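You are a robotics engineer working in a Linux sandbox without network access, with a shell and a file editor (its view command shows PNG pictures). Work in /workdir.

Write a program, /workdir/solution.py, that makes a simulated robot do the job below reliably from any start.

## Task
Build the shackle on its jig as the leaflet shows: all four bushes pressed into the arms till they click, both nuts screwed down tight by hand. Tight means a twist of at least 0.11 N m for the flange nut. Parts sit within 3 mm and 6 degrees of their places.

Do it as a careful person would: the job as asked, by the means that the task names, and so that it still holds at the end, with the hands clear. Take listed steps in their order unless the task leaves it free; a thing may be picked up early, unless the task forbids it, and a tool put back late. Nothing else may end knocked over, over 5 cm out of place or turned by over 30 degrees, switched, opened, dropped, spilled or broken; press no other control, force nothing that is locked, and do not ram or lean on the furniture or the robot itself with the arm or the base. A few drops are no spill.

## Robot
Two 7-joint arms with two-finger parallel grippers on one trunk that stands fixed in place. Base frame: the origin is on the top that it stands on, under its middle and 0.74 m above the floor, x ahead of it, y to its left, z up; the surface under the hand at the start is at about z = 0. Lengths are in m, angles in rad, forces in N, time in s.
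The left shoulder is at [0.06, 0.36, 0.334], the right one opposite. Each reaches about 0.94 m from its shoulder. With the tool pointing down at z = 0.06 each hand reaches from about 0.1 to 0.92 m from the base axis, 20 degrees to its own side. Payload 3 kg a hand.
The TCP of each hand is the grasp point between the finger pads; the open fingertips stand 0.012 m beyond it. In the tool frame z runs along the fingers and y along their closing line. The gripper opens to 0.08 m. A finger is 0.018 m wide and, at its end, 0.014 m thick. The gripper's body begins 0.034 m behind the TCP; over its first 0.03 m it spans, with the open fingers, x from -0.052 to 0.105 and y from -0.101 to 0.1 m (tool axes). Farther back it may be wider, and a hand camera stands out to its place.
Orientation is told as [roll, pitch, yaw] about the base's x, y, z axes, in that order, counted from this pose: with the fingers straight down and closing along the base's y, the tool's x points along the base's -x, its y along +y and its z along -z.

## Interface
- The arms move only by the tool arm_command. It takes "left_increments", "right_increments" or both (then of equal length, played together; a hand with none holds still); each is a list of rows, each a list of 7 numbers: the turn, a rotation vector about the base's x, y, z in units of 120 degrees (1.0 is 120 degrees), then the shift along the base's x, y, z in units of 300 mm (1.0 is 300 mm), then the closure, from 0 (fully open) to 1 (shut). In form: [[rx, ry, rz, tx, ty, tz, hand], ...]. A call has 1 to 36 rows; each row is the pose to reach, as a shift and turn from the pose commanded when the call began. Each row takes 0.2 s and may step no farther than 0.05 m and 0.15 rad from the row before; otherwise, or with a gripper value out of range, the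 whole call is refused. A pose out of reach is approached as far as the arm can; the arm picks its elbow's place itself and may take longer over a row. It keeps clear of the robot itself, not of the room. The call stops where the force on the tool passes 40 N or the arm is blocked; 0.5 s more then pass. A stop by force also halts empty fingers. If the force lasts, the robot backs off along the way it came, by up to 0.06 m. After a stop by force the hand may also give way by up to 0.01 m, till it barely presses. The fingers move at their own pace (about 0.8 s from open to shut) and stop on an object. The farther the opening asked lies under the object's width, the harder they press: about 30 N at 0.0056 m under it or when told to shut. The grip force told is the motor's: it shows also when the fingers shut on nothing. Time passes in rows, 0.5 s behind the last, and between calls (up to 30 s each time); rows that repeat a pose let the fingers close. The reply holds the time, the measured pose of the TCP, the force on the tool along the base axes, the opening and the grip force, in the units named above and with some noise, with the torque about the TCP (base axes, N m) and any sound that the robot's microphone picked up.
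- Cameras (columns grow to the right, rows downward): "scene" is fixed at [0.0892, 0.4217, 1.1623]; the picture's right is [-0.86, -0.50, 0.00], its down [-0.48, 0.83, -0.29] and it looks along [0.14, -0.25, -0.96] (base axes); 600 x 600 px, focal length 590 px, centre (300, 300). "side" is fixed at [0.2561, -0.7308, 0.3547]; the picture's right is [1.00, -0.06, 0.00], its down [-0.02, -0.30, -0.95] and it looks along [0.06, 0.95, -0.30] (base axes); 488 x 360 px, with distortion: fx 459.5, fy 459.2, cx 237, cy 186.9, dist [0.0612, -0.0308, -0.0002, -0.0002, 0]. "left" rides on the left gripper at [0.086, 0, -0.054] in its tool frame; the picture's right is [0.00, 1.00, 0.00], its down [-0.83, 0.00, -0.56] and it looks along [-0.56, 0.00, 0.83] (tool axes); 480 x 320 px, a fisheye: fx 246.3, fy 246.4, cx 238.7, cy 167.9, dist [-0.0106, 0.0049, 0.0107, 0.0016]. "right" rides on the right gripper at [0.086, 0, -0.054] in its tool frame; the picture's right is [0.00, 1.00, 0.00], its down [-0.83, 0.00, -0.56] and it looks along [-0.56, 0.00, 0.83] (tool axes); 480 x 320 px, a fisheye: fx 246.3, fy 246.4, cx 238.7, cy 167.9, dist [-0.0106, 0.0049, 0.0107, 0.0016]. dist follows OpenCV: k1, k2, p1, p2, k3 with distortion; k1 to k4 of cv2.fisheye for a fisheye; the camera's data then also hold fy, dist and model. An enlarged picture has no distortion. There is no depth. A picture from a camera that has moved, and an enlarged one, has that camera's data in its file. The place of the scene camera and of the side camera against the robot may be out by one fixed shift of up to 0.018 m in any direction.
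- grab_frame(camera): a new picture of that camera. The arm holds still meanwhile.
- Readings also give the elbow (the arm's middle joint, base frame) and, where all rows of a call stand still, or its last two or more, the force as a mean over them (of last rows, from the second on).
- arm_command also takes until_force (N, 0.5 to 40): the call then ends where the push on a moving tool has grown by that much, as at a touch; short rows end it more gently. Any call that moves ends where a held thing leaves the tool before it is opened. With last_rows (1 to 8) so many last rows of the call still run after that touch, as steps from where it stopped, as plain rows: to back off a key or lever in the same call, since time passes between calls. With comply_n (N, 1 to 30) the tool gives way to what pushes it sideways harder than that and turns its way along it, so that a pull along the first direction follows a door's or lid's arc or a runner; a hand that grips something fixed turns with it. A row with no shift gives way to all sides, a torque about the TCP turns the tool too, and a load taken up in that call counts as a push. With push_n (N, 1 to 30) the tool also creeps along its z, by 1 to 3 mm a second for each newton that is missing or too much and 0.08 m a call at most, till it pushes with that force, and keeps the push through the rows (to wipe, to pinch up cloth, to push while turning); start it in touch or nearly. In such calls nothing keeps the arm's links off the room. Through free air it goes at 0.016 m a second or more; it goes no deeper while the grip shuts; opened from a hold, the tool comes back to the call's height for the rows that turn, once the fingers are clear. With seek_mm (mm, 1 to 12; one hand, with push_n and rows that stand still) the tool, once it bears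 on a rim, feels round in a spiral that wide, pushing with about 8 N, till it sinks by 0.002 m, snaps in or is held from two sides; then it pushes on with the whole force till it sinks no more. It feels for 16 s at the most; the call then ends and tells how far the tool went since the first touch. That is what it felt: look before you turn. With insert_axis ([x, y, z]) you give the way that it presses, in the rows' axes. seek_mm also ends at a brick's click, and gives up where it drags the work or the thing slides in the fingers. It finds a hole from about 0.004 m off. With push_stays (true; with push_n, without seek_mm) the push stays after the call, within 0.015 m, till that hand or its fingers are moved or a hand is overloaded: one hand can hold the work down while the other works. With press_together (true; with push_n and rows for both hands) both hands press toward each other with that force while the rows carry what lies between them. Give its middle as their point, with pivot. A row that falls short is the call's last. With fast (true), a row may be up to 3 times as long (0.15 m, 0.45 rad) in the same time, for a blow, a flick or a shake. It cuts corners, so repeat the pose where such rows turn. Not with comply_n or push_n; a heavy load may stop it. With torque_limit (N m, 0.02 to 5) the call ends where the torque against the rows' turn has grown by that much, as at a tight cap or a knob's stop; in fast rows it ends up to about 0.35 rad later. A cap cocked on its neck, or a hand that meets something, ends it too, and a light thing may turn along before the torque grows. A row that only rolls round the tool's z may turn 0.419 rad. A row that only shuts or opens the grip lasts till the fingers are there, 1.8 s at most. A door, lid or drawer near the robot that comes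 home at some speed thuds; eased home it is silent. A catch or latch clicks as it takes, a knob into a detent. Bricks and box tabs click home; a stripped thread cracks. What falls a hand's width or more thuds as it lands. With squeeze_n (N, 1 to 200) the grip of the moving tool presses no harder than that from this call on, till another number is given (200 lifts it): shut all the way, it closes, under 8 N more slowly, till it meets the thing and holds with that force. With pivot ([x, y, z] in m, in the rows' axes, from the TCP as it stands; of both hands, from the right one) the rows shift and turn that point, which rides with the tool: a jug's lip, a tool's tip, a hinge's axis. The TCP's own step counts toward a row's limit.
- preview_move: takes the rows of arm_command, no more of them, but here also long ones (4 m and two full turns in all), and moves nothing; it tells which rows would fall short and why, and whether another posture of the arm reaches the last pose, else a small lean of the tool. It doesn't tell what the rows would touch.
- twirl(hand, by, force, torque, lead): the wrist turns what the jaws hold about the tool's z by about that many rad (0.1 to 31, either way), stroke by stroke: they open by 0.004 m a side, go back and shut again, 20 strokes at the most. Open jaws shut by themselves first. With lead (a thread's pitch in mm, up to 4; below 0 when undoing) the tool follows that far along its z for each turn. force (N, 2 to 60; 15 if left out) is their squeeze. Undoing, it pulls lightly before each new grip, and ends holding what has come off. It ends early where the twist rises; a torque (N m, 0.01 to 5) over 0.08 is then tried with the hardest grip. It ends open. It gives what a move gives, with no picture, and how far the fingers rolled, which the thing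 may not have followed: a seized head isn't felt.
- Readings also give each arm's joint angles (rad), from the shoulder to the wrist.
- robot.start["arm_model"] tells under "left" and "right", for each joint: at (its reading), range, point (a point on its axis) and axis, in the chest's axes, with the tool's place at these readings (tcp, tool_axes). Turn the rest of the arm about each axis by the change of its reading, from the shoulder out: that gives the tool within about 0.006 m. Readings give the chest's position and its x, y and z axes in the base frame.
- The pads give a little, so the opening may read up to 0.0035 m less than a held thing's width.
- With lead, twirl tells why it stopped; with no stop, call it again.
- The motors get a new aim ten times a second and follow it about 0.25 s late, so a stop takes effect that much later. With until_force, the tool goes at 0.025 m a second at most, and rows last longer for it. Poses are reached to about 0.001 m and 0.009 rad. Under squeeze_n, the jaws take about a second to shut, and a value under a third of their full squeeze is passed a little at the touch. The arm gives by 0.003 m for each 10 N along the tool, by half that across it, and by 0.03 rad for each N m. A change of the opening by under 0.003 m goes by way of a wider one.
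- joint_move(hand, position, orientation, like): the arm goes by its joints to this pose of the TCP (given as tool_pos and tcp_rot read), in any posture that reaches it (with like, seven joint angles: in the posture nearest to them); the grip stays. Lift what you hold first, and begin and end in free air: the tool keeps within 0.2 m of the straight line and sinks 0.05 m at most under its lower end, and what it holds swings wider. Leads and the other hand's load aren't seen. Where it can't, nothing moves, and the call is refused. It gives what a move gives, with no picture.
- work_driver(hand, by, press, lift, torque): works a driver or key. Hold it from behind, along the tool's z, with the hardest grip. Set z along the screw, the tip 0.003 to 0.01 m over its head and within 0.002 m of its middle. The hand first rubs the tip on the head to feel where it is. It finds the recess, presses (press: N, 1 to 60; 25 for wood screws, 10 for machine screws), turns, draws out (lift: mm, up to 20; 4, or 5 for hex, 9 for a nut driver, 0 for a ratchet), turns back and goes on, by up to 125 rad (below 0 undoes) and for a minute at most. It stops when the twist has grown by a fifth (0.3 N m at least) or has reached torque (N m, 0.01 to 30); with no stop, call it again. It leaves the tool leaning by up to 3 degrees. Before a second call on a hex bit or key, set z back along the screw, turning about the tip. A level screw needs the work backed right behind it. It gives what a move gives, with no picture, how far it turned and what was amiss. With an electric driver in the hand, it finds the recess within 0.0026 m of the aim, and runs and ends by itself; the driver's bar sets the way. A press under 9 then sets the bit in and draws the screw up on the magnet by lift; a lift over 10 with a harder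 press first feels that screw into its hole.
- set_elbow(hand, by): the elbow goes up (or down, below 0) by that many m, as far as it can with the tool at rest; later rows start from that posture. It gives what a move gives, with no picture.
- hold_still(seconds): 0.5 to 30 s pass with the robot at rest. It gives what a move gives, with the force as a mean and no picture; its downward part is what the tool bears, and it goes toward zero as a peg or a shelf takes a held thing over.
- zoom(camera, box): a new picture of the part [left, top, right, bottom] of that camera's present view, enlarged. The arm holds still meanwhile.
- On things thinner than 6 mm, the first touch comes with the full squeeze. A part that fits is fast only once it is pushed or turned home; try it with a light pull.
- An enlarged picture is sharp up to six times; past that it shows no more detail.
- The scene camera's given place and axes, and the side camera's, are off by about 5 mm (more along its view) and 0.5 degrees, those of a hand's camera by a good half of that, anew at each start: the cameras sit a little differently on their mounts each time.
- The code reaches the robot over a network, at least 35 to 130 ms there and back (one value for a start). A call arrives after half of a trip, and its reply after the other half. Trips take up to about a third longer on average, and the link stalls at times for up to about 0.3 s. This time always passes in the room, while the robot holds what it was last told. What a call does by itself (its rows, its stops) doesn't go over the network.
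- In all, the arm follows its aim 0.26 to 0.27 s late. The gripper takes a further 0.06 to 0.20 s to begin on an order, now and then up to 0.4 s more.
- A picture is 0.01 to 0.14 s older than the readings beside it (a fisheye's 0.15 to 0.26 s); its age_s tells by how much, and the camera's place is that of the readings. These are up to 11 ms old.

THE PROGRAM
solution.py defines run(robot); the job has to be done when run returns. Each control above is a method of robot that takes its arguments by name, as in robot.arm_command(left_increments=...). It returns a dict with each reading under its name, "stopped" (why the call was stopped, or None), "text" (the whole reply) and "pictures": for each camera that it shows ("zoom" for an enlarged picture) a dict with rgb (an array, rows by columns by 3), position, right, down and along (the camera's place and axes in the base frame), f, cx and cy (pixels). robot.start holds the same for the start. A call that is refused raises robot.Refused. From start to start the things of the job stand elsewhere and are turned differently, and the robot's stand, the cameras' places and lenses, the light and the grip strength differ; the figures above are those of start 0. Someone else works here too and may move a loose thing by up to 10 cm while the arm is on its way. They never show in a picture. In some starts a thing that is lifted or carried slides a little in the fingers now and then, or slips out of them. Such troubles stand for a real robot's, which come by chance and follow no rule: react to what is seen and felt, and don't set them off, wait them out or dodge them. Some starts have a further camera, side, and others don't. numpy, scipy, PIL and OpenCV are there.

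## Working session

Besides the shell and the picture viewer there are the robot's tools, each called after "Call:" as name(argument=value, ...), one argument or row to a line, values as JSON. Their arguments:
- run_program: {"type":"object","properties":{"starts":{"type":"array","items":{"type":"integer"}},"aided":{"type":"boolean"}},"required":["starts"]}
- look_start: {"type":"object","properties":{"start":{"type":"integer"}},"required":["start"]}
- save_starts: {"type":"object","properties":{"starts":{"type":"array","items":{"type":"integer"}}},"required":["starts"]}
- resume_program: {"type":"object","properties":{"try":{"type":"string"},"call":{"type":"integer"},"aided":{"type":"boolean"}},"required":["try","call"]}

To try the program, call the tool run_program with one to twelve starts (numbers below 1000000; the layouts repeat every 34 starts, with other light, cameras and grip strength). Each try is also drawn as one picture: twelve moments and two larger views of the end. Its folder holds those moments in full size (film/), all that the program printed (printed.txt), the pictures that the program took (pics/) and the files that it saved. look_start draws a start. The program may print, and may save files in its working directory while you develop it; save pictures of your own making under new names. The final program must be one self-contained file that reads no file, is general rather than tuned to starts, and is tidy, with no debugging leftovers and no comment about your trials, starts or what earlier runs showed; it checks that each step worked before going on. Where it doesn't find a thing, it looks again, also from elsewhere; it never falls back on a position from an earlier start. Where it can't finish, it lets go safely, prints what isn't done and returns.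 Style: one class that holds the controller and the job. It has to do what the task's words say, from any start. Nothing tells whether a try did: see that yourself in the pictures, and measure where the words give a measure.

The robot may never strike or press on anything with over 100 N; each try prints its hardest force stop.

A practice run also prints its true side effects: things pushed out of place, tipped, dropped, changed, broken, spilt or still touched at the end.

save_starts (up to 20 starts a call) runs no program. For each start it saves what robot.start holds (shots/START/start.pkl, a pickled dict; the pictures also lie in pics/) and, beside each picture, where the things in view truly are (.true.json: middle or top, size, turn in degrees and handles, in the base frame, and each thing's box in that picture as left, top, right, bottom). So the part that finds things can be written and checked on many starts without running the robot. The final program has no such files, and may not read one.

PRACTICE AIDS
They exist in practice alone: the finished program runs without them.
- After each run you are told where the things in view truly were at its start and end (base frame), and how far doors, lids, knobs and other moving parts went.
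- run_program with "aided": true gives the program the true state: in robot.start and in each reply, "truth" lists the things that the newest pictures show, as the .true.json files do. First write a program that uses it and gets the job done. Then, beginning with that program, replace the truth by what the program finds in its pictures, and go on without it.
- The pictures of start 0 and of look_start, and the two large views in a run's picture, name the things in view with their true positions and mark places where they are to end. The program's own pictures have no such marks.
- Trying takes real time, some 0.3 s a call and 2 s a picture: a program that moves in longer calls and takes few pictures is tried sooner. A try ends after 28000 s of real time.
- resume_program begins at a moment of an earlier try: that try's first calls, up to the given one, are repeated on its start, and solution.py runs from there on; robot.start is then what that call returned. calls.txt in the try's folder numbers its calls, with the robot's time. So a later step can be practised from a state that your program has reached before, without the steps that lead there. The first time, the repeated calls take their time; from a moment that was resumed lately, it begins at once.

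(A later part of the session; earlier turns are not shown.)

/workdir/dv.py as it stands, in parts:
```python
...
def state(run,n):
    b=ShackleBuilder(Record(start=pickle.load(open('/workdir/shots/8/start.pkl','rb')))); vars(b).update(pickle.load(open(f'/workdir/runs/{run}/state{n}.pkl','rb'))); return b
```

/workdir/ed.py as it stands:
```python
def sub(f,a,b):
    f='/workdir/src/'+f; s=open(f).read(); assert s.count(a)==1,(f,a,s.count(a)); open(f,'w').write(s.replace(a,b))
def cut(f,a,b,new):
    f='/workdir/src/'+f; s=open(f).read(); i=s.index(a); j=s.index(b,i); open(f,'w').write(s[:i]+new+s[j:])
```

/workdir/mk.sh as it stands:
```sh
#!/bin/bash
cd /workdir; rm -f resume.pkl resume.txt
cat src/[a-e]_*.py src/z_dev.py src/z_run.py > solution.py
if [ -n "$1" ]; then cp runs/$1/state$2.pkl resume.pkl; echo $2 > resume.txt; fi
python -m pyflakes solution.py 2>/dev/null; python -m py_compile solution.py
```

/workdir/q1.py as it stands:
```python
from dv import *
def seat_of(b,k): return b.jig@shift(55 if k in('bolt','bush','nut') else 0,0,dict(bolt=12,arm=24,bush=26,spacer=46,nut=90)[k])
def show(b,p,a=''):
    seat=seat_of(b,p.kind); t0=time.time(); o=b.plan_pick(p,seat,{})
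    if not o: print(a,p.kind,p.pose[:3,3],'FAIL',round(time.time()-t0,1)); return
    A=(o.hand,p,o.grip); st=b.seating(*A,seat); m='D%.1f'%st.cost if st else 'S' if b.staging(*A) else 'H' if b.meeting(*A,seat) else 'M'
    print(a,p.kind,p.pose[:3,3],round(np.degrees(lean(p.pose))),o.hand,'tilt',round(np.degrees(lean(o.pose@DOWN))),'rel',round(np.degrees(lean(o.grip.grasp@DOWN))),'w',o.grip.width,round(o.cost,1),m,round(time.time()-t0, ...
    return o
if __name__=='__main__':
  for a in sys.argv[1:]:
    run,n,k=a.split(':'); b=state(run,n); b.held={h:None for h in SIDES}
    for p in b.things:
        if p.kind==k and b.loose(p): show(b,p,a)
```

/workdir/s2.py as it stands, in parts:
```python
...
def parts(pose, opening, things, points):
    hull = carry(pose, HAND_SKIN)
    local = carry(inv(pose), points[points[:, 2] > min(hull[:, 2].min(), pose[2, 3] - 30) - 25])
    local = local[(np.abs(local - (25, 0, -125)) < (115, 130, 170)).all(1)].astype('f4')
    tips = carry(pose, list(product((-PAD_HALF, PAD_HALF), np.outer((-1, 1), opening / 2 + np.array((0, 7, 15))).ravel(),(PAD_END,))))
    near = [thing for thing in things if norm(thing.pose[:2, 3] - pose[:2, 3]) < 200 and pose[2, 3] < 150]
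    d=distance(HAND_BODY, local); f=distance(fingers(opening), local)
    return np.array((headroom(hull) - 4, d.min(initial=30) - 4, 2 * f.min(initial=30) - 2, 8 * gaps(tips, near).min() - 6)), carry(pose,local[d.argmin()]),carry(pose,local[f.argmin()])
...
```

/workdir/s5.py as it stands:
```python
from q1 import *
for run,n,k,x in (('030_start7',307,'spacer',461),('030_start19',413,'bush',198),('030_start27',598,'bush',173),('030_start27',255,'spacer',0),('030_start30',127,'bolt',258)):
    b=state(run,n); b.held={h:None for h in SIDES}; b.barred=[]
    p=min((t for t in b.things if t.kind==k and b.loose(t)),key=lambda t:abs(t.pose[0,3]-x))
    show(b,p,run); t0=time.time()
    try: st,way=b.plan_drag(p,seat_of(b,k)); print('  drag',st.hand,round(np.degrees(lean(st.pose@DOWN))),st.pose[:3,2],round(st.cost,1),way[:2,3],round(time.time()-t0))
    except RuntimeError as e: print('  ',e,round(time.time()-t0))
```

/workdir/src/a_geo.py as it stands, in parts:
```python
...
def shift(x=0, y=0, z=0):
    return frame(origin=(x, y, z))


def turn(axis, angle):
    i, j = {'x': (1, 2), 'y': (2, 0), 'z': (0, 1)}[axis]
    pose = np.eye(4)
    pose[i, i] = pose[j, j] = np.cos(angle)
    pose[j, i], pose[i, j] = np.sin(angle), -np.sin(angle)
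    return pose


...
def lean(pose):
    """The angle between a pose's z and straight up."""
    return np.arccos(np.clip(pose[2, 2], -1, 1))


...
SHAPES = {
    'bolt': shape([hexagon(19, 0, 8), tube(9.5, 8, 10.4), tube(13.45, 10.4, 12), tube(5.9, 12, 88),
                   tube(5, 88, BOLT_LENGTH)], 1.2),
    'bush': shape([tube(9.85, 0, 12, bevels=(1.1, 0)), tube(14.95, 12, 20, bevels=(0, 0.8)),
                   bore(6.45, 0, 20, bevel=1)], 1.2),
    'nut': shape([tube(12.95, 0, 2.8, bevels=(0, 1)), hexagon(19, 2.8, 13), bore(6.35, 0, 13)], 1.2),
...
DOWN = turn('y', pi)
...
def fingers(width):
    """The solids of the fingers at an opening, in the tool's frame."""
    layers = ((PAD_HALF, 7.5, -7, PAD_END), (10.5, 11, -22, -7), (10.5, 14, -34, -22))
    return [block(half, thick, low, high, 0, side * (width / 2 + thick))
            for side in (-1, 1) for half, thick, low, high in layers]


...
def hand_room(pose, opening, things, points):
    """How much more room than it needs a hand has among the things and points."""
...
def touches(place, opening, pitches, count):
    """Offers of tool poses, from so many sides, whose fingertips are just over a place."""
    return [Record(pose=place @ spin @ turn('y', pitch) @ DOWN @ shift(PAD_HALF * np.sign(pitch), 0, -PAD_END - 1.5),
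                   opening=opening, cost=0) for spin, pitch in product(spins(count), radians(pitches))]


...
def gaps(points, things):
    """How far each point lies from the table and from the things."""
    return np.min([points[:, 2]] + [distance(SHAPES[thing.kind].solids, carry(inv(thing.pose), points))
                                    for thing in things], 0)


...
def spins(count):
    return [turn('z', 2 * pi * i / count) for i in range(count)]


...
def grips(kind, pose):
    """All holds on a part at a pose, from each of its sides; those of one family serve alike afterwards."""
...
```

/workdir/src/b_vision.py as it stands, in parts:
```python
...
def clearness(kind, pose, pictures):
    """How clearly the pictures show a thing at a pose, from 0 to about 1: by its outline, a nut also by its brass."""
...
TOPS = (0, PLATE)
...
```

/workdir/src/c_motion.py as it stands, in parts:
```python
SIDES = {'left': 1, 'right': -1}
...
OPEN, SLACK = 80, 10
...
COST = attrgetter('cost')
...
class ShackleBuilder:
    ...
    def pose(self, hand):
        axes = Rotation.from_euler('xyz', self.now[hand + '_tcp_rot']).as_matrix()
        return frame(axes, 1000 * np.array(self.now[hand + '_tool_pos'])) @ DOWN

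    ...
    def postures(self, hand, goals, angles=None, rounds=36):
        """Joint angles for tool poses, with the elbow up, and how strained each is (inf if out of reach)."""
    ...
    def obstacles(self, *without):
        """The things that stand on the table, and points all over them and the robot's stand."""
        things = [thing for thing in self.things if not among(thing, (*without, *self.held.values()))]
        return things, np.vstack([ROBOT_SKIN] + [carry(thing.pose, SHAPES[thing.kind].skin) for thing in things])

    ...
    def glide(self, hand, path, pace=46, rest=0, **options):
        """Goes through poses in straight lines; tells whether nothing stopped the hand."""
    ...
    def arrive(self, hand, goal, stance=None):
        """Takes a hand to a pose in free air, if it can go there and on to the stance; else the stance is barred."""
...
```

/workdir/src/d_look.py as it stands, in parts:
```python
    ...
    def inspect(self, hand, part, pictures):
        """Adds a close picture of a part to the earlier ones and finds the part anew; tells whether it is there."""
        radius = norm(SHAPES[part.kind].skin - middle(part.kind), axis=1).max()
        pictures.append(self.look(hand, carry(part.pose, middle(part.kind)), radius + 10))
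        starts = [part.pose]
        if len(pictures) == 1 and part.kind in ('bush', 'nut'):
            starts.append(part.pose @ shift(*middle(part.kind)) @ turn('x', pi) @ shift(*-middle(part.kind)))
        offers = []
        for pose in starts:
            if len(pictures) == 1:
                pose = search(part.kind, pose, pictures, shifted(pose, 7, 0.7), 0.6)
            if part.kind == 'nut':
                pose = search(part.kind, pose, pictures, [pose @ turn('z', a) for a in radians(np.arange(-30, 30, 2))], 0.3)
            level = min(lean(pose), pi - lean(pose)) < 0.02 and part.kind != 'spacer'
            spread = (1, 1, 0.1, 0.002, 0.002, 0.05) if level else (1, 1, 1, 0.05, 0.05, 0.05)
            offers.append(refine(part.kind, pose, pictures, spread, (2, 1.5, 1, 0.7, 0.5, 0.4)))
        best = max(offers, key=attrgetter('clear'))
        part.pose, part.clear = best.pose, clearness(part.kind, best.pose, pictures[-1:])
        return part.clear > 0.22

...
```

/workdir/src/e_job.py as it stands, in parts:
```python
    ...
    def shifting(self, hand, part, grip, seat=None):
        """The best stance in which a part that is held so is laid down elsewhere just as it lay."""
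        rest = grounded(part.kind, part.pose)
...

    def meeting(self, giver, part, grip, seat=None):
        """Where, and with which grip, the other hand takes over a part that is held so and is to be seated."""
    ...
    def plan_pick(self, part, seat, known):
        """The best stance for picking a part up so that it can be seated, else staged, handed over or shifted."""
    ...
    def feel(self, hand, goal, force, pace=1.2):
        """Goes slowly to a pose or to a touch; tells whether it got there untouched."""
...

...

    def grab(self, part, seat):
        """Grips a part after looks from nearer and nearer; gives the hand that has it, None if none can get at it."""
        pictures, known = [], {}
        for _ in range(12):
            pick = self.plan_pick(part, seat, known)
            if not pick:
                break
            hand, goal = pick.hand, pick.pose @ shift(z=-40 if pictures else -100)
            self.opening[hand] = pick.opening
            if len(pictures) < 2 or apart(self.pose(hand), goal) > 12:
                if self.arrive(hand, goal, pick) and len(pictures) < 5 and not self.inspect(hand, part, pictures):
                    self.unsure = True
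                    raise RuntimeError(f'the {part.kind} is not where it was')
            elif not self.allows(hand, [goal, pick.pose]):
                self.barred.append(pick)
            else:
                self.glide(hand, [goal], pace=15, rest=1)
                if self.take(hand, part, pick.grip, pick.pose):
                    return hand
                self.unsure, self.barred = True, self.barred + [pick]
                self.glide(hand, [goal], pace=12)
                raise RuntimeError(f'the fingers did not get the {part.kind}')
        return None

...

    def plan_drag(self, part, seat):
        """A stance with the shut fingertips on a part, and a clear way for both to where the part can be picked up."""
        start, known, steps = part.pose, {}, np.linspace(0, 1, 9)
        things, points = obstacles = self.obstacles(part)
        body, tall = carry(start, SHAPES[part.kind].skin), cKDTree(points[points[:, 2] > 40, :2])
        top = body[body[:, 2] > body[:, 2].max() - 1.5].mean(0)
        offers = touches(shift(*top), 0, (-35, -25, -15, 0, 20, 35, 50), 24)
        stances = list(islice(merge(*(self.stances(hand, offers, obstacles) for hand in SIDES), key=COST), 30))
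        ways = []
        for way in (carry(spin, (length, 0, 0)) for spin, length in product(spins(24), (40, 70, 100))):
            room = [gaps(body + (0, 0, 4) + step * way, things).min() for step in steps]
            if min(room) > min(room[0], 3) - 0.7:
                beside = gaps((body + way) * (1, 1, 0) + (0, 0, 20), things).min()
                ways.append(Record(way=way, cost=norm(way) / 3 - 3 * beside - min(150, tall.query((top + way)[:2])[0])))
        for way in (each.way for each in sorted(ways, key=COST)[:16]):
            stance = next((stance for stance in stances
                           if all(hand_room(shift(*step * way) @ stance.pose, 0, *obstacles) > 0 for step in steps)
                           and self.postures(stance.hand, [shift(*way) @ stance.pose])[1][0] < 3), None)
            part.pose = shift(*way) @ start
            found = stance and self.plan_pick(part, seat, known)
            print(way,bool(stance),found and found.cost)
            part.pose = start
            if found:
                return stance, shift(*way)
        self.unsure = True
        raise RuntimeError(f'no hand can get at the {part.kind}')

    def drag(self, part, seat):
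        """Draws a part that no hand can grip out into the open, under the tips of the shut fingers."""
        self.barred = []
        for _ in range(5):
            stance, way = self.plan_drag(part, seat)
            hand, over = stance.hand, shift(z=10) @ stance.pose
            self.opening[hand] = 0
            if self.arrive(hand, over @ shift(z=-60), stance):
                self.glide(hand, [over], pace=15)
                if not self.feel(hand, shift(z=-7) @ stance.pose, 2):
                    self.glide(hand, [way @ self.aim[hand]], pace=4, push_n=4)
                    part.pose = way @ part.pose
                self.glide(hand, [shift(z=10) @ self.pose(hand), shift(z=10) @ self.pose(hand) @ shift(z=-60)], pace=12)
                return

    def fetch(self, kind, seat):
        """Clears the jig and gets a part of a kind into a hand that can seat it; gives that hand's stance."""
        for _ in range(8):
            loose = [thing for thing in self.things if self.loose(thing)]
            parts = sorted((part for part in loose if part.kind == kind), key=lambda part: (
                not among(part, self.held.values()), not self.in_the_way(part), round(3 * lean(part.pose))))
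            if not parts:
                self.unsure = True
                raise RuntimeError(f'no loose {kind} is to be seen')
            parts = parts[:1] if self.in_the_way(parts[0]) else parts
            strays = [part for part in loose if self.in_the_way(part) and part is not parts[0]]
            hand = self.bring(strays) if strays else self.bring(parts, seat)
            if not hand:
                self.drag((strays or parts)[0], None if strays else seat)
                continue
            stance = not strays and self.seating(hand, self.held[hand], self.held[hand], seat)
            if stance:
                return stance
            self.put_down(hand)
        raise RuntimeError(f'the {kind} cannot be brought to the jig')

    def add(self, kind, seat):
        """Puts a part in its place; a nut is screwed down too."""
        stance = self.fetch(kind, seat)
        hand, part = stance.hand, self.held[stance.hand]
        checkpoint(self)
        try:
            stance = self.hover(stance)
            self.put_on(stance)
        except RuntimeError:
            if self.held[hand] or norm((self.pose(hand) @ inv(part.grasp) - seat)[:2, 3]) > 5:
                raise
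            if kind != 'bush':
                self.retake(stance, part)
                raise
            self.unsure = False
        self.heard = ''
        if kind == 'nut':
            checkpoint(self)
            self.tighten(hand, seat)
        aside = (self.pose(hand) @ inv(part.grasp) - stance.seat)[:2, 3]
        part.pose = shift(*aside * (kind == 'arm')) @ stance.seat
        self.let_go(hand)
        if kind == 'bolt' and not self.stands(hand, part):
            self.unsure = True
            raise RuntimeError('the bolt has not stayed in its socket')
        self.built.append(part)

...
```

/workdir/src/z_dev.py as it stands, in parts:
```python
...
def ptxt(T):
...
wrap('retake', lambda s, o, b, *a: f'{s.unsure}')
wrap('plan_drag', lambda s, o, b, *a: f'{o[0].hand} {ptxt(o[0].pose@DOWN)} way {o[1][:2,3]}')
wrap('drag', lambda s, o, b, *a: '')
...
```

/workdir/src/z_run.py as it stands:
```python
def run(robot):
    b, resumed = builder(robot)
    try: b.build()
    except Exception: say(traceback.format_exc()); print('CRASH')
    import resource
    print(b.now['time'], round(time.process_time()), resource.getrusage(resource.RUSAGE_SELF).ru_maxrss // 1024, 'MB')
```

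```bash
cd /workdir; python - <<'E'
from ed import *
cut('e_job.py','    def plan_drag','    def fetch','''    def plan_drag(self, part, seat):
        """A stance with the shut fingertips on a part, and a clear way for both, best to where it can be picked up."""
        things, points = obstacles = self.obstacles(part)
        body, tall = carry(part.pose, SHAPES[part.kind].skin), cKDTree(points[points[:, 2] > 40, :2])
        top, steps = body[body[:, 2] > body[:, 2].max() - 1.5].mean(0), np.linspace(0, 1, 9)
        offers = touches(shift(*top), 0, (-35, -25, -15, 0, 20, 35, 50), 24)
        stances = list(islice(merge(*(self.stances(hand, offers, obstacles) for hand in SIDES), key=COST), 20))
        plans = []
        for way in (carry(spin, (length, 0, 0)) for spin, length in product(spins(24), (40, 70, 100))):
            room = [gaps(body + (0, 0, 4) + step * way, things).min() for step in steps]
            stance = min(room) > min(room[0], 3) - 0.7 and next((
                stance for stance in stances if self.postures(stance.hand, [shift(*way) @ stance.pose])[1][0] < 3
                and all(hand_room(shift(*step * way) @ stance.pose, 0, *obstacles) > 0 for step in steps)), None)
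            if stance:
                beside = gaps((body + way) * (1, 1, 0) + (0, 0, 20), things).min()
                plans.append(Record(stance=stance, way=shift(*way),
                                    cost=norm(way) / 3 - 3 * beside - min(150, tall.query((top + way)[:2])[0])))
        plans, start, known = sorted(plans, key=COST), part.pose, {}
        for plan in plans[:10]:
            part.pose = plan.way @ start
            pick, part.pose = self.plan_pick(part, seat, known), start
            if pick:
                return plan
        return plans[0] if plans else None

    def drag(self, part, seat):
        """Draws a part that no hand can grip out into the open, under the tips of the shut fingers."""
        for _ in range(5):
            plan = self.plan_drag(part, seat)
            if not plan:
                break
            hand, over = plan.stance.hand, shift(z=10) @ plan.stance.pose
            self.opening[hand] = 0
            if self.arrive(hand, over @ shift(z=-60), plan.stance):
                self.glide(hand, [over], pace=15)
                if not self.feel(hand, shift(z=-17) @ over, 2):
                    self.glide(hand, [plan.way @ self.aim[hand]], pace=4, push_n=4)
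                    part.pose = plan.way @ part.pose
                over = shift(z=10) @ self.pose(hand)
                self.glide(hand, [over, over @ shift(z=-60)], pace=12)
                return
        self.unsure, self.barred = True, []
        raise RuntimeError(f'no hand can get at the {part.kind}')

''')
sub('z_dev.py',"f'{o[0].hand} {ptxt(o[0].pose@DOWN)} way {o[1][:2,3]}'","f'{o.stance.hand} {ptxt(o.stance.pose@DOWN)} way {o.way[:2,3]}'")
E
sed -i "s/try: st,way=b.plan_drag(p,seat_of(b,k)); print/try: o=b.plan_drag(p,seat_of(b,k)); st,way=o.stance,o.way; print/; s/except RuntimeError/except AttributeError/" s5.py; python s5.py; grep -n "checkpoint\|TROUBLE" runs/030_start27/log.txt | tr '\n' ' ' | cut -c1-900;  grep -B6 -m1 TROUBLE runs/030_start27/log.txt | cut -c1-150
```

```text
030_start7 spacer [461.36 -73.9   -0.81] FAIL 2.4
  drag right 0 [-0.  0. -1.] 0.0 [ 0. 40.] 14
030_start19 bush [198.64 340.51  13.85] 88 left tilt 42 rel 130 w 30 7.1 H 5.3 s
  drag left 50 [-0.74  0.2  -0.64] 1.5 [  -0. -100.] 47
030_start27 bush [ 173.37 -372.78    0.  ] 0 left tilt 30 rel 30 w 30 7.3 D1.9 3.8 s
   'NoneType' object has no attribute 'stance' 4
030_start27 spacer [ 353.33 -508.87   12.14] 88 right tilt 2 rel 90 w 22.0 1.9 H 1.7 s
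  drag right 15 [-0.22  0.13 -0.97] 0.5 [-34.64 -20.  ] 10
030_start30 bolt [258.5  380.43  16.31] 96 left tilt 21 rel 90 w 12 8.2 H 4.4 s
  drag left 35 [-0.55 -0.15 -0.82] 1.3 [67.61 18.12] 20
3:checkpoint 97 10:checkpoint 110 16:checkpoint 125 23:checkpoint 141 30:checkpoint 160 37:checkpoint 177 42:checkpoint 189 49:checkpoint 202 56:checkpoint 221 64:checkpoint 236 71:checkpoint 255 86:#286 TROUBLE no hand can get at the spacer 90:#338 TROUBLE no hand can get at the spacer 94:#389 TROUBLE no hand can get at the spacer 100:#443 TROUBLE no hand can get at the spacer 111:checkpoint 525 116:checkpoint 539 123:checkpoint 554 128:checkpoint 566 135:checkpoint 581 142:checkpoint 598 145:#598 TROUBLE no hand can get at the bush 149:#641 TROUBLE no hand can get at the bush 153:#689 TROUBLE no hand can get at the bush 157:#739 TROUBLE no hand can get at the bush 161:#786 TROUBLE no hand can get at the bush 165:#836 TROUBLE no hand can get at the bush 169:#882 TROUBLE no hand can get at the bush 
#275 t502 c0.0 take bush True 28.2
#282 t516 c0.7 check_grip [ 0.43 -0.06  0.24] [0.  0.2 0. ] clear0.45
#286 t523 c2.0 put_down [455.4 -34.3]
#286 t523 c32.8 make_room 
#286 plan_pick failed
#286 t523 c0.0 make_room 
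#286 TROUBLE no hand can get at the spacer
```

```bash
cd /workdir; sed -n 71,111p runs/030_start27/log.txt | cut -c1-130 | grep -v "find_loose\|make_room"; awk '$1>=255 && $1<=270' runs/030_start27/texts.txt | grep -v hold_still | cut -c1-200; ./mk.sh 030_start7 307
```

```text
checkpoint 255
#255 t448 c0.9 plan_pick right w22.0 tilt2 rel90 cost1.86
#260 t456 c0.2 inspect spacer [ 355.41 -509.67   11.81] lean88.7 yaw169.9 d[ 1.95 -0.78 -0.42] clear0.33
#260 plan_pick failed
#260 t456 c13.3 plan_pick right w30 tilt30 rel30 cost1.78
#264 t475 c0.3 inspect bush [ 219.27 -525.83    0.02] lean0.0 yaw0.0 d[0.94 0.09 0.02] clear0.58
#264 t475 c9.3 plan_pick right w30 tilt30 rel30 cost0.93
#269 t489 c0.2 inspect bush [ 219.24 -525.85    0.04] lean0.0 yaw0.0 d[-0.03 -0.02  0.01] clear0.54
#269 t489 c6.8 plan_pick right w30 tilt30 rel30 cost0.93
#275 t502 c0.0 take bush True 28.2
#282 t516 c0.7 check_grip [ 0.43 -0.06  0.24] [0.  0.2 0. ] clear0.45
#286 t523 c2.0 put_down [455.4 -34.3]
#286 plan_pick failed
#286 TROUBLE no hand can get at the spacer
#338 plan_pick failed
#338 TROUBLE no hand can get at the spacer
#389 plan_pick failed
#389 TROUBLE no hand can get at the spacer
#439 t709 c0.9 plan_pick right w22.0 tilt1 rel90 cost1.48
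#443 t734 c0.2 inspect spacer [ 354.46 -509.12   12.11] lean88.6 yaw169.7 d[ 1.22 -0.58 -0.42] clear0.33
#443 plan_pick failed
#443 TROUBLE no hand can get at the spacer
#493 t784 c0.9 plan_pick right w22.0 tilt1 rel90 cost1.81
#498 t807 c0.1 inspect spacer [ 354.19 -509.55   11.62] lean90.6 yaw169.5 d[ 0.04 -0.19  0.06] clear0.33
#498 t807 c0.2 plan_pick right w22.0 tilt1 rel90 cost0.96
#503 t811 c0.2 inspect spacer [ 354.31 -509.55   11.45] lean90.9 yaw169.5 d[ 0.12  0.01 -0.22] clear0.27
#503 t811 c0.2 plan_pick right w22.0 tilt1 rel90 cost1.28
#507 t817 c0.0 take spacer True 21.9
#516 t834 c0.5 check_grip [-0.    0.    0.13] [ 0.  -0.2  0. ] clear0.17
#522 t842 c0.0 take spacer True 7.7
#525 t847 c1.4 hand_over 
checkpoint 525
255 arm_command {'right_increments': 2} 448.0 right [300.7 -41.1 152.5] [-0.4, 0.0, -0.5] 0.0156 
256 preview_move ok
257 arm_command {'right_increments': 19} 454.0 right [ 417.1 -514.4  114.9] [-0.9, 0.0, -0.1] 0.0314 
258 arm_command {'right_increments': 2} 455.1 right [ 414.2 -512.   115.2] [0.9, -0.5, 0.1] 0.0314 
261 preview_move ok
262 arm_command {'right_increments': 14} 473.9 right [ 244.8 -572.5  107.8] [0.0, 0.1, -0.2] 0.0395 
265 preview_move ok
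266 arm_command {'right_increments': 6} 486.8 right [ 230.2 -547.6   54.9] [0.1, -0.5, -0.3] 0.0395 
267 arm_command {'right_increments': 2} 487.9 right [ 232.  -545.5   57.4] [-0.2, 0.0, 0.2] 0.0395 
270 preview_move ok
```

```bash
cd /workdir; cat > s8.py <<'E'
from s6 import *
b=state('030_start27',255); p=[t for t in b.things if t.kind=='spacer'][0]
p.pose=[t for t in pic('030_start27',264).things if t.kind=='spacer'][0].pose
print(p.pose, carry(p.pose,SHAPES['spacer'].skin)[:,2].min()); show(b,p)
ob=b.obstacles(p); G=[g for g in grips('spacer',p.pose) if (p.pose@g.grasp)[2,2]<-.45]
for g in G:
    P=p.pose@g.grasp; r=parts(P,g.width+SLACK,*ob)[0]
    if r.min()>-12: print(g.family,g.width,P[:3,3],P[:3,2],r,bool(b.meeting('right',p,g,b.jig)),bool(b.shifting('right',p,g)))
E
python s8.py
```

```text
[[  -0.98    0.04    0.18  355.41]
 [   0.18   -0.03    0.98 -509.67]
 [   0.04    1.      0.02   11.81]
 [   0.      0.      0.      1.  ]] -3.2679961347982136
 spacer [ 355.41 -509.67   11.81] FAIL 0.1
```

Call:
resume_program(
  try="030_start7",
  call=307,
)

```text
start 7: the program ran to its end; ended at 1839 s after 338 calls; force stops 0; side effects: none; picture: runs/032_start7/film.png
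truly, at the start (base frame, m): shackle arm middle [0.435, 0.369, 0.027], turned -91.0 degrees; shackle arm middle [0.397, -0.16, 0.027], turned -90.0 degrees; shackle bolt middle [0.257, 0.22, 0.046], turned -97.0 degrees; shackle bolt middle [0.36, 0.544, 0.01], turned 3.0 degrees; twin spacer middle [0.461, -0.074, 0.011], turned 102.0 degrees; flanged bush middle [0.25, 0.523, 0.01], turned 156.0 degrees; flanged bush middle [0.291, 0.382, 0.022], turned -91.0 degrees; flanged bush middle [0.178, -0.17, 0.01], turned 114.0 degrees; flanged bush middle [0.22, -0.224, 0.022], turned -132.0 degrees; flange nut middle [0.239, 0.358, 0.013], turned 151.0 degrees; flange nut middle [0.286, 0.011, 0.019], turned -79.0 degrees; leaflet middle [0.634, 0.08, 0.133], turned -91.0 degrees; bolt kit board middle [0.363, 0.37, 0.01], turned -91.0 degrees; spacer kit board middle [0.325, -0.16, 0.01], turned -90.0 degrees
truly, at the end (base frame, m): shackle arm middle [0.3, 0.101, 0.031], turned 90.0 degrees; shackle arm middle [0.397, -0.16, 0.027], turned -90.0 degrees; shackle bolt middle [0.3, 0.045, 0.058], turned -150.0 degrees; shackle bolt middle [0.3, 0.155, 0.058], turned 150.0 degrees; twin spacer middle [0.503, -0.107, 0.011], turned 104.0 degrees; flanged bush middle [0.25, 0.523, 0.01], turned 156.0 degrees; flanged bush middle [0.3, 0.156, 0.036], turned -164.0 degrees; flanged bush middle [0.3, 0.046, 0.036], turned 121.0 degrees; flanged bush middle [0.22, -0.224, 0.022], turned -132.0 degrees; flange nut middle [0.239, 0.358, 0.013], turned 152.0 degrees; flange nut middle [0.469, 0.059, 0.007], turned -165.0 degrees
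Trying again: the spacer cannot be brought to the jig.
Trying again: the spacer cannot be brought to the jig.
Trying again: the spacer cannot be brought to the jig.
Trying again: the spacer cannot be brought to the jig.
Trying again: the spacer cannot be brought to the jig.
Trying again: the spacer cannot be brought to the jig.
Trying again: the spacer cannot be brought to the jig.
Given up, as the spacer cannot be brought to the jig. Not built in: spacer, arm, bush, bush, nut, nut
1839.4 738 100 MB
```

```bash
cd /workdir; head -24 runs/032_start7/log.txt | cut -c1-130; grep -v "hold_still\|preview" runs/032_start7/texts.txt | head -24 | cut -c1-330
```

```text
checkpoint 307
#307 plan_pick failed
#307 t494 c1.6 plan_pick right w8.1 tilt1 rel0 cost2.12
#307 t494 c12.7 plan_drag right [461.02 -74.07  35.18] lean0.0 yaw135.0 way [ 0. 40.]
#316 t530 c13.8 drag 
#316 plan_pick failed
#316 t530 c1.3 plan_pick right w8.1 tilt1 rel0 cost1.70
#316 t530 c12.6 plan_drag right [461.02 -74.07  35.18] lean0.0 yaw135.0 way [ 0. 40.]
#321 t554 c13.2 drag 
#321 plan_pick failed
#321 t554 c1.1 plan_pick right w8.1 tilt1 rel0 cost1.69
#321 t554 c12.1 plan_drag right [461.02 -74.07  35.18] lean0.0 yaw135.0 way [ 0. 40.]
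#326 t577 c12.5 drag 
#326 plan_pick failed
#326 t577 c1.1 plan_pick right w8.1 tilt1 rel0 cost1.71
#326 t577 c11.9 plan_drag right [461.02 -74.07  35.18] lean0.0 yaw135.0 way [ 0. 40.]
#331 t600 c12.3 drag 
#331 plan_pick failed
#331 t600 c0.8 plan_pick right w8.1 tilt1 rel0 cost1.70
#331 t600 c8.1 plan_drag right [461.02 -74.07  35.18] lean0.0 yaw135.0 way [ 0. 40.]
#336 t618 c8.4 drag 
#336 plan_pick failed
#336 t618 c0.7 plan_pick right w8.1 tilt1 rel0 cost1.69
#336 t618 c7.2 plan_drag right [461.02 -74.07  35.18] lean0.0 yaw135.0 way [ 0. 40.]
309 arm_command {'left_increments': 26} 513.0 left [141.7 819.7 400.6] [0.3, -0.8, 0.1] 0.015 
311 arm_command {'right_increments': 26} 519.6 right [ 474.7 -194.6  158.6] [0.3, 0.1, 0.2] 0.0 
312 arm_command {'right_increments': 9} 522.0 right [461.9 -69.9 104.4] [-0.7, 0.3, 0.1] 0.0 
313 arm_command {'right_increments': 2} 523.1 right [460.9 -74.8 105.6] [-0.2, 0.1, 0.3] 0.0 
314 arm_command {'right_increments': 5} 524.7 right [460.4 -76.9  45.6] [-0.4, -0.5, 0.0] 0.0 
315 arm_command {'right_increments': 15, 'until_force': 2} 528.3 right [461.1 -73.8  28.9] [0.6, 0.2, 0.2] 0.0 
316 arm_command {'right_increments': 6} 530.1 right [460.7 -72.8  98.8] [-0.9, 0.1, 0.5] 0.0 
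318 arm_command {'right_increments': 6} 546.6 right [460.7 -73.  105.4] [-0.3, -0.2, 0.0] 0.0 
319 arm_command {'right_increments': 5} 548.2 right [462.  -74.6  47.5] [0.0, 0.6, 0.1] 0.0 
320 arm_command {'right_increments': 17, 'until_force': 2} 552.2 right [459.9 -73.4  26.4] [0.0, -0.2, -0.2] 0.0 
321 arm_command {'right_increments': 6} 554.0 right [461.  -71.8  96.6] [0.3, 1.4, -0.8] 0.0 
323 arm_command {'right_increments': 6} 570.0 right [460.7 -74.  104.5] [0.4, 0.4, -0.7] 0.0 
324 arm_command {'right_increments': 4} 571.4 right [460.9 -73.   44.5] [-0.6, -0.4, 0.3] 0.0 
325 arm_command {'right_increments': 15, 'until_force': 2} 575.0 right [461.7 -74.9  29.3] [-0.4, -0.3, -0.3] 0.0 
326 arm_command {'right_increments': 6} 576.8 right [461.6 -75.6  99.6] [-1.1, 0.2, -0.3] 0.0 
328 arm_command {'right_increments': 6} 592.3 right [462.3 -74.3 105.4] [-0.1, -0.5, 0.5] 0.0 
329 arm_command {'right_increments': 5} 594.0 right [461.8 -75.4  46.6] [-0.5, -1.7, 0.4] 0.0 
330 arm_command {'right_increments': 16, 'until_force': 2} 597.8 right [460.4 -74.   26.9] [0.0, 0.1, 0.8] 0.0 
331 arm_command {'right_increments': 6} 599.6 right [458.4 -73.9  94. ] [0.2, 0.0, 0.0] 0.0 
333 arm_command {'right_increments': 6} 610.8 right [461.5 -74.9 105.3] [1.0, 0.7, 0.4] 0.0 
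334 arm_command {'right_increments': 5} 612.4 right [461.2 -74.3  47.7] [-0.2, -0.6, -0.4] 0.0 
335 arm_command {'right_increments': 17, 'until_force': 2} 616.4 right [462.  -72.8  26.4] [-0.1, -0.1, 0.4] 0.0 
336 arm_command {'right_increments': 7} 618.4 right [461.4 -71.9  97. ] [0.2, -0.1, -0.2] 0.0 
338 arm_command {'right_increments': 5} 628.6 right [461.7 -74.1 105.9] [-0.7, -0.1, -0.6] 0.0 
```

```bash
cd /workdir; python - <<'E'
from ed import *
sub('d_look.py','''        part.pose, part.clear = best.pose, clearness(part.kind, best.pose, pictures[-1:])
''','''        low = carry(best.pose, SHAPES[part.kind].skin)[:, 2].min()
        part.pose = shift(z=sum(top - low for top in TOPS if 0 < top - low < 5)) @ best.pose
        part.clear = clearness(part.kind, best.pose, pictures[-1:])
''')
sub('e_job.py','''                self.glide(hand, [over], pace=15)
                if not self.feel(hand, shift(z=-17) @ over, 2):
''','''                self.confirm(hand, part, [])
                self.glide(hand, [over], pace=15)
                if not self.feel(hand, shift(z=-17) @ over, 2):
''')
sub('e_job.py','''                if self.arrive(hand, goal, pick) and len(pictures) < 5 and not self.inspect(hand, part, pictures):
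                    self.unsure = True
                    raise RuntimeError(f'the {part.kind} is not where it was')
''','''                if self.arrive(hand, goal, pick) and len(pictures) < 5:
                    self.confirm(hand, part, pictures)
''')
sub('e_job.py','''    def grab(self''','''    def confirm(self, hand, part, pictures):
        if not self.inspect(hand, part, pictures):
            self.unsure = True
            raise RuntimeError(f'the {part.kind} is not where it was')

    def grab(self''')
E
cat > s9.py <<'E'
from q1 import *
b=state('030_start7',307); p=[t for t in b.things if t.kind=='spacer'][0]
p.pose=shift(503,-107,0)@turn('z',radians(104)); show(b,p); t0=time.time()
o=b.plan_drag(p,seat_of(b,'spacer')); st,way=o.stance,o.way; print('  drag',st.hand,round(np.degrees(lean(st.pose@DOWN))),st.pose[:3,2],round(st.cost,1),way[:2,3],round(time.time()-t0))
E
python s9.py; ./mk.sh 030_start7 307
```

```text
 spacer [ 503. -107.    0.] FAIL 1.9
  drag right 0 [ 0.  0. -1.] 0.0 [  -0. -100.] 15
```

Call:
resume_program(
  try="030_start7",
  call=307,
)

```text
start 7: the program ran to its end; ended at 2002 s after 681 calls; force stops 3, the hardest at 40 N; side effects: none; picture: runs/033_start7/film.png
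truly, at the start (base frame, m): shackle arm middle [0.435, 0.369, 0.027], turned -91.0 degrees; shackle arm middle [0.397, -0.16, 0.027], turned -90.0 degrees; shackle bolt middle [0.257, 0.22, 0.046], turned -97.0 degrees; shackle bolt middle [0.36, 0.544, 0.01], turned 3.0 degrees; twin spacer middle [0.461, -0.074, 0.011], turned 102.0 degrees; flanged bush middle [0.25, 0.523, 0.01], turned 156.0 degrees; flanged bush middle [0.291, 0.382, 0.022], turned -91.0 degrees; flanged bush middle [0.178, -0.17, 0.01], turned 114.0 degrees; flanged bush middle [0.22, -0.224, 0.022], turned -132.0 degrees; flange nut middle [0.239, 0.358, 0.013], turned 151.0 degrees; flange nut middle [0.286, 0.011, 0.019], turned -79.0 degrees; leaflet middle [0.634, 0.08, 0.133], turned -91.0 degrees; bolt kit board middle [0.363, 0.37, 0.01], turned -91.0 degrees; spacer kit board middle [0.325, -0.16, 0.01], turned -90.0 degrees
truly, at the end (base frame, m): shackle arm middle [0.295, 0.101, 0.033], turned 90.0 degrees; shackle arm middle [0.281, 0.1, 0.075], turned -90.0 degrees; shackle bolt middle [0.287, 0.045, 0.059], turned -147.0 degrees; shackle bolt middle [0.287, 0.155, 0.059], turned 149.0 degrees; twin spacer middle [0.286, 0.1, 0.058], turned 90.0 degrees; flanged bush middle [0.279, 0.045, 0.08], turned 35.0 degrees; flanged bush middle [0.293, 0.156, 0.038], turned -164.0 degrees; flanged bush middle [0.293, 0.046, 0.038], turned 119.0 degrees; flanged bush middle [0.279, 0.155, 0.08], turned -160.0 degrees; flange nut middle [0.275, 0.155, 0.096], turned 149.0 degrees; flange nut middle [0.274, 0.045, 0.096], turned -30.0 degrees
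Trying again: the spacer is not where it was.
Trying again: the spacer is not where it was.
Trying again: the spacer is not where it was.
Trying again: the spacer is not where it was.
Trying again: the nut has slipped out of the fingers.
Trying again: the nut is not where it was.
Trying again: the nut has not come tight.
CRASH
1996.8 303 281 MB
```

```bash
cd /workdir; grep -v "plan_pick\|^peck\|^down\|press" runs/033_start7/log.txt | cut -c1-175 | grep -v "^ \|^Trace" | head -90
```

```text
checkpoint 307
#307 t494 c8.4 plan_drag right [461.02 -74.07  35.18] lean0.0 yaw135.0 way [ 0. 40.]
#315 t520 c0.3 inspect spacer [460.93 -74.03   0.21] lean0.2 yaw101.8 d[-0.25 -0.09  1.03] clear0.42
#318 t527 c9.6 drag 
#318 t527 c9.6 plan_drag right [460.95 -74.1   36.21] lean0.0 yaw135.0 way [ 0. 40.]
#322 t541 c0.2 inspect spacer [453.89 -81.1    0.57] lean0.5 yaw101.8 d[-7.04 -6.94  0.36] clear0.03
#322 t541 c10.1 drag 
#322 TROUBLE the spacer is not where it was
#376 t597 c9.7 find_loose_parts ji0:0.53 le63:0.51 sp0:0.49 bo0:0.49 ar0:0.39 bu0:0.52 bu0:0.47 bo0:0.46 bo0:0.19 sp2:0.57 ar0:0.56 bu0:0.59 nu0:0.57 bu0:0.53 nu42:0.40
#376 t597 c8.3 plan_drag right [ 502.3  -106.81   34.95] lean0.0 yaw15.0 way [-35.    60.62]
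#381 t623 c0.2 inspect spacer [ 503.68 -106.49    0.61] lean1.9 yaw104.2 d[0.71 0.11 1.65] clear0.43
#385 t631 c8.9 drag 
#389 t641 c0.1 inspect spacer [472.04 -44.4    0.94] lean1.8 yaw104.0 d[3.42 1.41 0.34] clear0.04
#389 TROUBLE the spacer is not where it was
#441 t692 c12.2 find_loose_parts ji0:0.53 le63:0.51 sp0:0.49 bo0:0.49 ar0:0.39 bu0:0.52 bu0:0.47 bo0:0.46 bo0:0.19 ar0:0.57 sp1:0.57 bu0:0.57 nu0:0.56 bu0:0.56 nu42:0.43
#441 t692 c7.6 plan_drag right [ 502.42 -103.14   34.92] lean0.0 yaw15.0 way [-35.    60.62]
#446 t720 c0.2 inspect spacer [ 503.52 -102.91    0.61] lean1.6 yaw103.8 d[0.59 0.17 1.68] clear0.44
#450 t732 c8.1 drag 
#454 t740 c0.2 inspect spacer [474.55 -48.84   1.34] lean2.4 yaw104.0 d[ 5.9  -6.47  0.72] clear0.43
#454 t740 c12.5 plan_drag right [ 486.97 -102.09   38.13] lean0.0 yaw30.0 way [-28.28  28.28]
#458 t760 c0.2 inspect spacer [474.09 -49.2    1.32] lean1.5 yaw103.3 d[-0.27 -0.28 -0.01] clear0.40
#462 t768 c13.3 drag 
#469 t784 c0.2 inspect spacer [440.91 -14.02   1.38] lean1.4 yaw103.2 d[-4.9   6.83  0.06] clear0.05
#469 TROUBLE the spacer is not where it was
#520 t826 c11.4 find_loose_parts ji0:0.53 le63:0.51 sp0:0.49 bo0:0.49 ar0:0.39 bu0:0.52 bu0:0.47 bo0:0.46 bo0:0.19 sp2:0.58 ar0:0.56 bu0:0.60 nu0:0.59 bu0:0.50 nu44:0.40
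#520 t826 c4.7 plan_drag right [471.2  -45.62  35.  ] lean0.0 yaw30.0 way [-20.    34.64]
#527 t856 c0.2 inspect spacer [472.39 -45.02   0.61] lean1.8 yaw103.8 d[0.45 0.36 1.59] clear0.43
#531 t865 c5.6 drag 
#536 t872 c0.2 inspect spacer [456.74 -15.24   1.28] lean2.8 yaw103.9 d[ 4.19 -5.    0.66] clear0.05
#536 TROUBLE the spacer is not where it was
#589 t925 c15.7 find_loose_parts ji0:0.53 le63:0.51 sp0:0.49 bo0:0.49 ar0:0.39 bu0:0.52 bu0:0.47 bo0:0.46 bo0:0.19 sp3:0.58 ar0:0.56 bu0:0.59 nu0:0.55 bu0:0.53 nu42:0.37
#595 t955 c0.2 inspect spacer [468.86 -37.48   1.6 ] lean3.0 yaw103.4 d[-0.02  0.82  2.27] clear0.41
#600 t962 c0.2 inspect spacer [468.93 -37.73   2.36] lean3.5 yaw103.4 d[ 0.01 -0.12  0.76] clear0.35
#606 t971 c0.0 take spacer True 7.8
#611 t981 c0.4 check_grip [ 0.34 -0.02  0.16] [-0.  -1.2 -0. ] clear0.33
#615 t987 c2.7 put_down [ 459.8 -388.5]
#620 t993 c0.2 inspect spacer [ 409.25 -389.83    0.47] lean0.6 yaw-0.1 d[-0.68  0.09  0.47] clear0.46
#625 t998 c0.2 inspect spacer [ 409.29 -389.82    0.46] lean0.7 yaw-0.1 d[ 0.03 -0.03 -0.01] clear0.35
#633 t1008 c0.0 take spacer True 7.9
checkpoint 634
#639 t1017 c0.7 check_grip [0.07 0.03 0.12] [ 0.  -0.4  0. ] clear0.29
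#645 t1027 c0.1 put_on 
checkpoint 647
#651 t1037 c0.2 inspect arm [ 396.68 -160.11   20.  ] lean0.0 yaw89.9 d[0.09 0.54 0.  ] clear0.48
#655 t1041 c0.2 inspect arm [ 396.79 -160.09   20.02] lean0.1 yaw89.9 d[0.11 0.02 0.02] clear0.46
#661 t1048 c0.0 take arm True 22.7
checkpoint 662
#667 t1056 c0.6 check_grip [0.16 0.17 2.77] [ 0.  -1.5  0. ] clear0.38
#673 t1065 c0.1 put_on 
checkpoint 675
#682 t1086 c0.3 inspect bush [250.19 522.86   0.  ] lean0.0 yaw0.0 d[ 0.66 -0.54  0.  ] clear0.60
#686 t1092 c0.2 inspect bush [250.16 522.81   0.01] lean0.0 yaw0.0 d[-0.03 -0.04  0.  ] clear0.57
#690 t1098 c0.0 take bush True 29.0
checkpoint 691
#696 t1108 c0.7 check_grip [-0.51 -0.   -0.  ] [ 0.   0.4 -0. ] clear0.46
#702 t1116 c0.0 put_on 
checkpoint 715
#723 t1177 c0.3 inspect bush [ 220.13 -224.18   12.  ] lean0.0 yaw0.0 d[0.55 0.1  0.  ] clear0.59
#729 t1185 c0.1 inspect bush [ 220.12 -224.21   12.  ] lean0.0 yaw0.0 d[ 0.   -0.03  0.  ] clear0.57
#735 t1193 c0.0 take bush True 29.0
checkpoint 736
#740 t1201 c0.4 check_grip [-1.05  0.05  0.2 ] [-0.   0.2  0. ] clear0.49
#746 t1209 c0.0 put_on 
checkpoint 757
#762 t1250 c0.3 inspect nut [469.31  59.2    0.  ] lean0.0 yaw15.4 d[0.44 0.07 0.  ] clear0.65
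#767 t1256 c0.2 inspect nut [469.33  59.2    0.  ] lean0.0 yaw15.3 d[0.01 0.   0.  ] clear0.63
#775 t1266 c0.0 take nut True 18.5
checkpoint 776
#780 t1276 c0.4 check_grip [ 0.4   0.03 -0.05] [-0.   0.6 -0. ] clear0.54
rim 0.1493385773556497
#787 t1285 c0.1 put_on 
checkpoint 787
twirl [-0.99  0.06  6.25] 18.5 
twirl [-0.78  0.22  1.83] 34.208 
twirl [ 1.18 -0.51  0.17] 37.838 the twist at the wrist rose to the torque asked for
checkpoint 792
#797 t1462 c0.3 inspect nut [242.4  359.23   8.59] lean41.8 yaw151.3 d[-0.7   0.79  1.02] clear0.53
#805 t1488 c0.2 inspect nut [242.82 359.08   8.81] lean43.2 yaw149.7 d[ 0.3  -0.13  0.12] clear0.46
#811 t1502 c0.0 take nut True 18.3
#814 t1510 c1.1 put_down [472.3  62.5]
#814 TROUBLE the nut has slipped out of the fingers
#864 t1556 c5.8 find_loose_parts ji0:0.53 le63:0.51 sp0:0.49 bo0:0.49 ar0:0.39 bu0:0.52 bu0:0.47 bo0:0.46 bo0:0.19 sp0:0.29 ar0:0.38 bu0:0.46 nu0:0.54 bu0:0.49 nu93:0.33
#869 t1573 c0.3 inspect nut [ 590.03 -683.22   13.07] lean93.4 yaw120.0 d[ 5.57 -5.54  1.  ] clear-0.03
#869 TROUBLE the nut is not where it was
#894 t1594 c4.4 find_loose_parts ji0:0.53 le63:0.51 sp0:0.49 bo0:0.49 ar0:0.39 bu0:0.52 bu0:0.47 bo0:0.46 bo0:0.19 sp0:0.29 ar0:0.38 bu0:0.46 nu0:0.54 bu0:0.49 nu104:0.37
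#902 t1653 c0.3 inspect nut [459.96  65.21  13.22] lean105.8 yaw-48.6 d[ 0.2  -0.46  1.06] clear0.53
#907 t1660 c0.2 inspect nut [460.21  64.96  13.23] lean105.6 yaw-45.1 d[ 0.27 -0.2   0.04] clear0.50
#912 t1668 c0.3 inspect nut [460.12  65.13  13.22] lean106.0 yaw-45.4 d[-0.1   0.13 -0.05] clear0.49
#918 t1678 c0.0 take nut True 24.5
#927 t1698 c0.4 check_grip [-1.54  0.04  1.17] [0.  9.4 0. ] clear0.45
```

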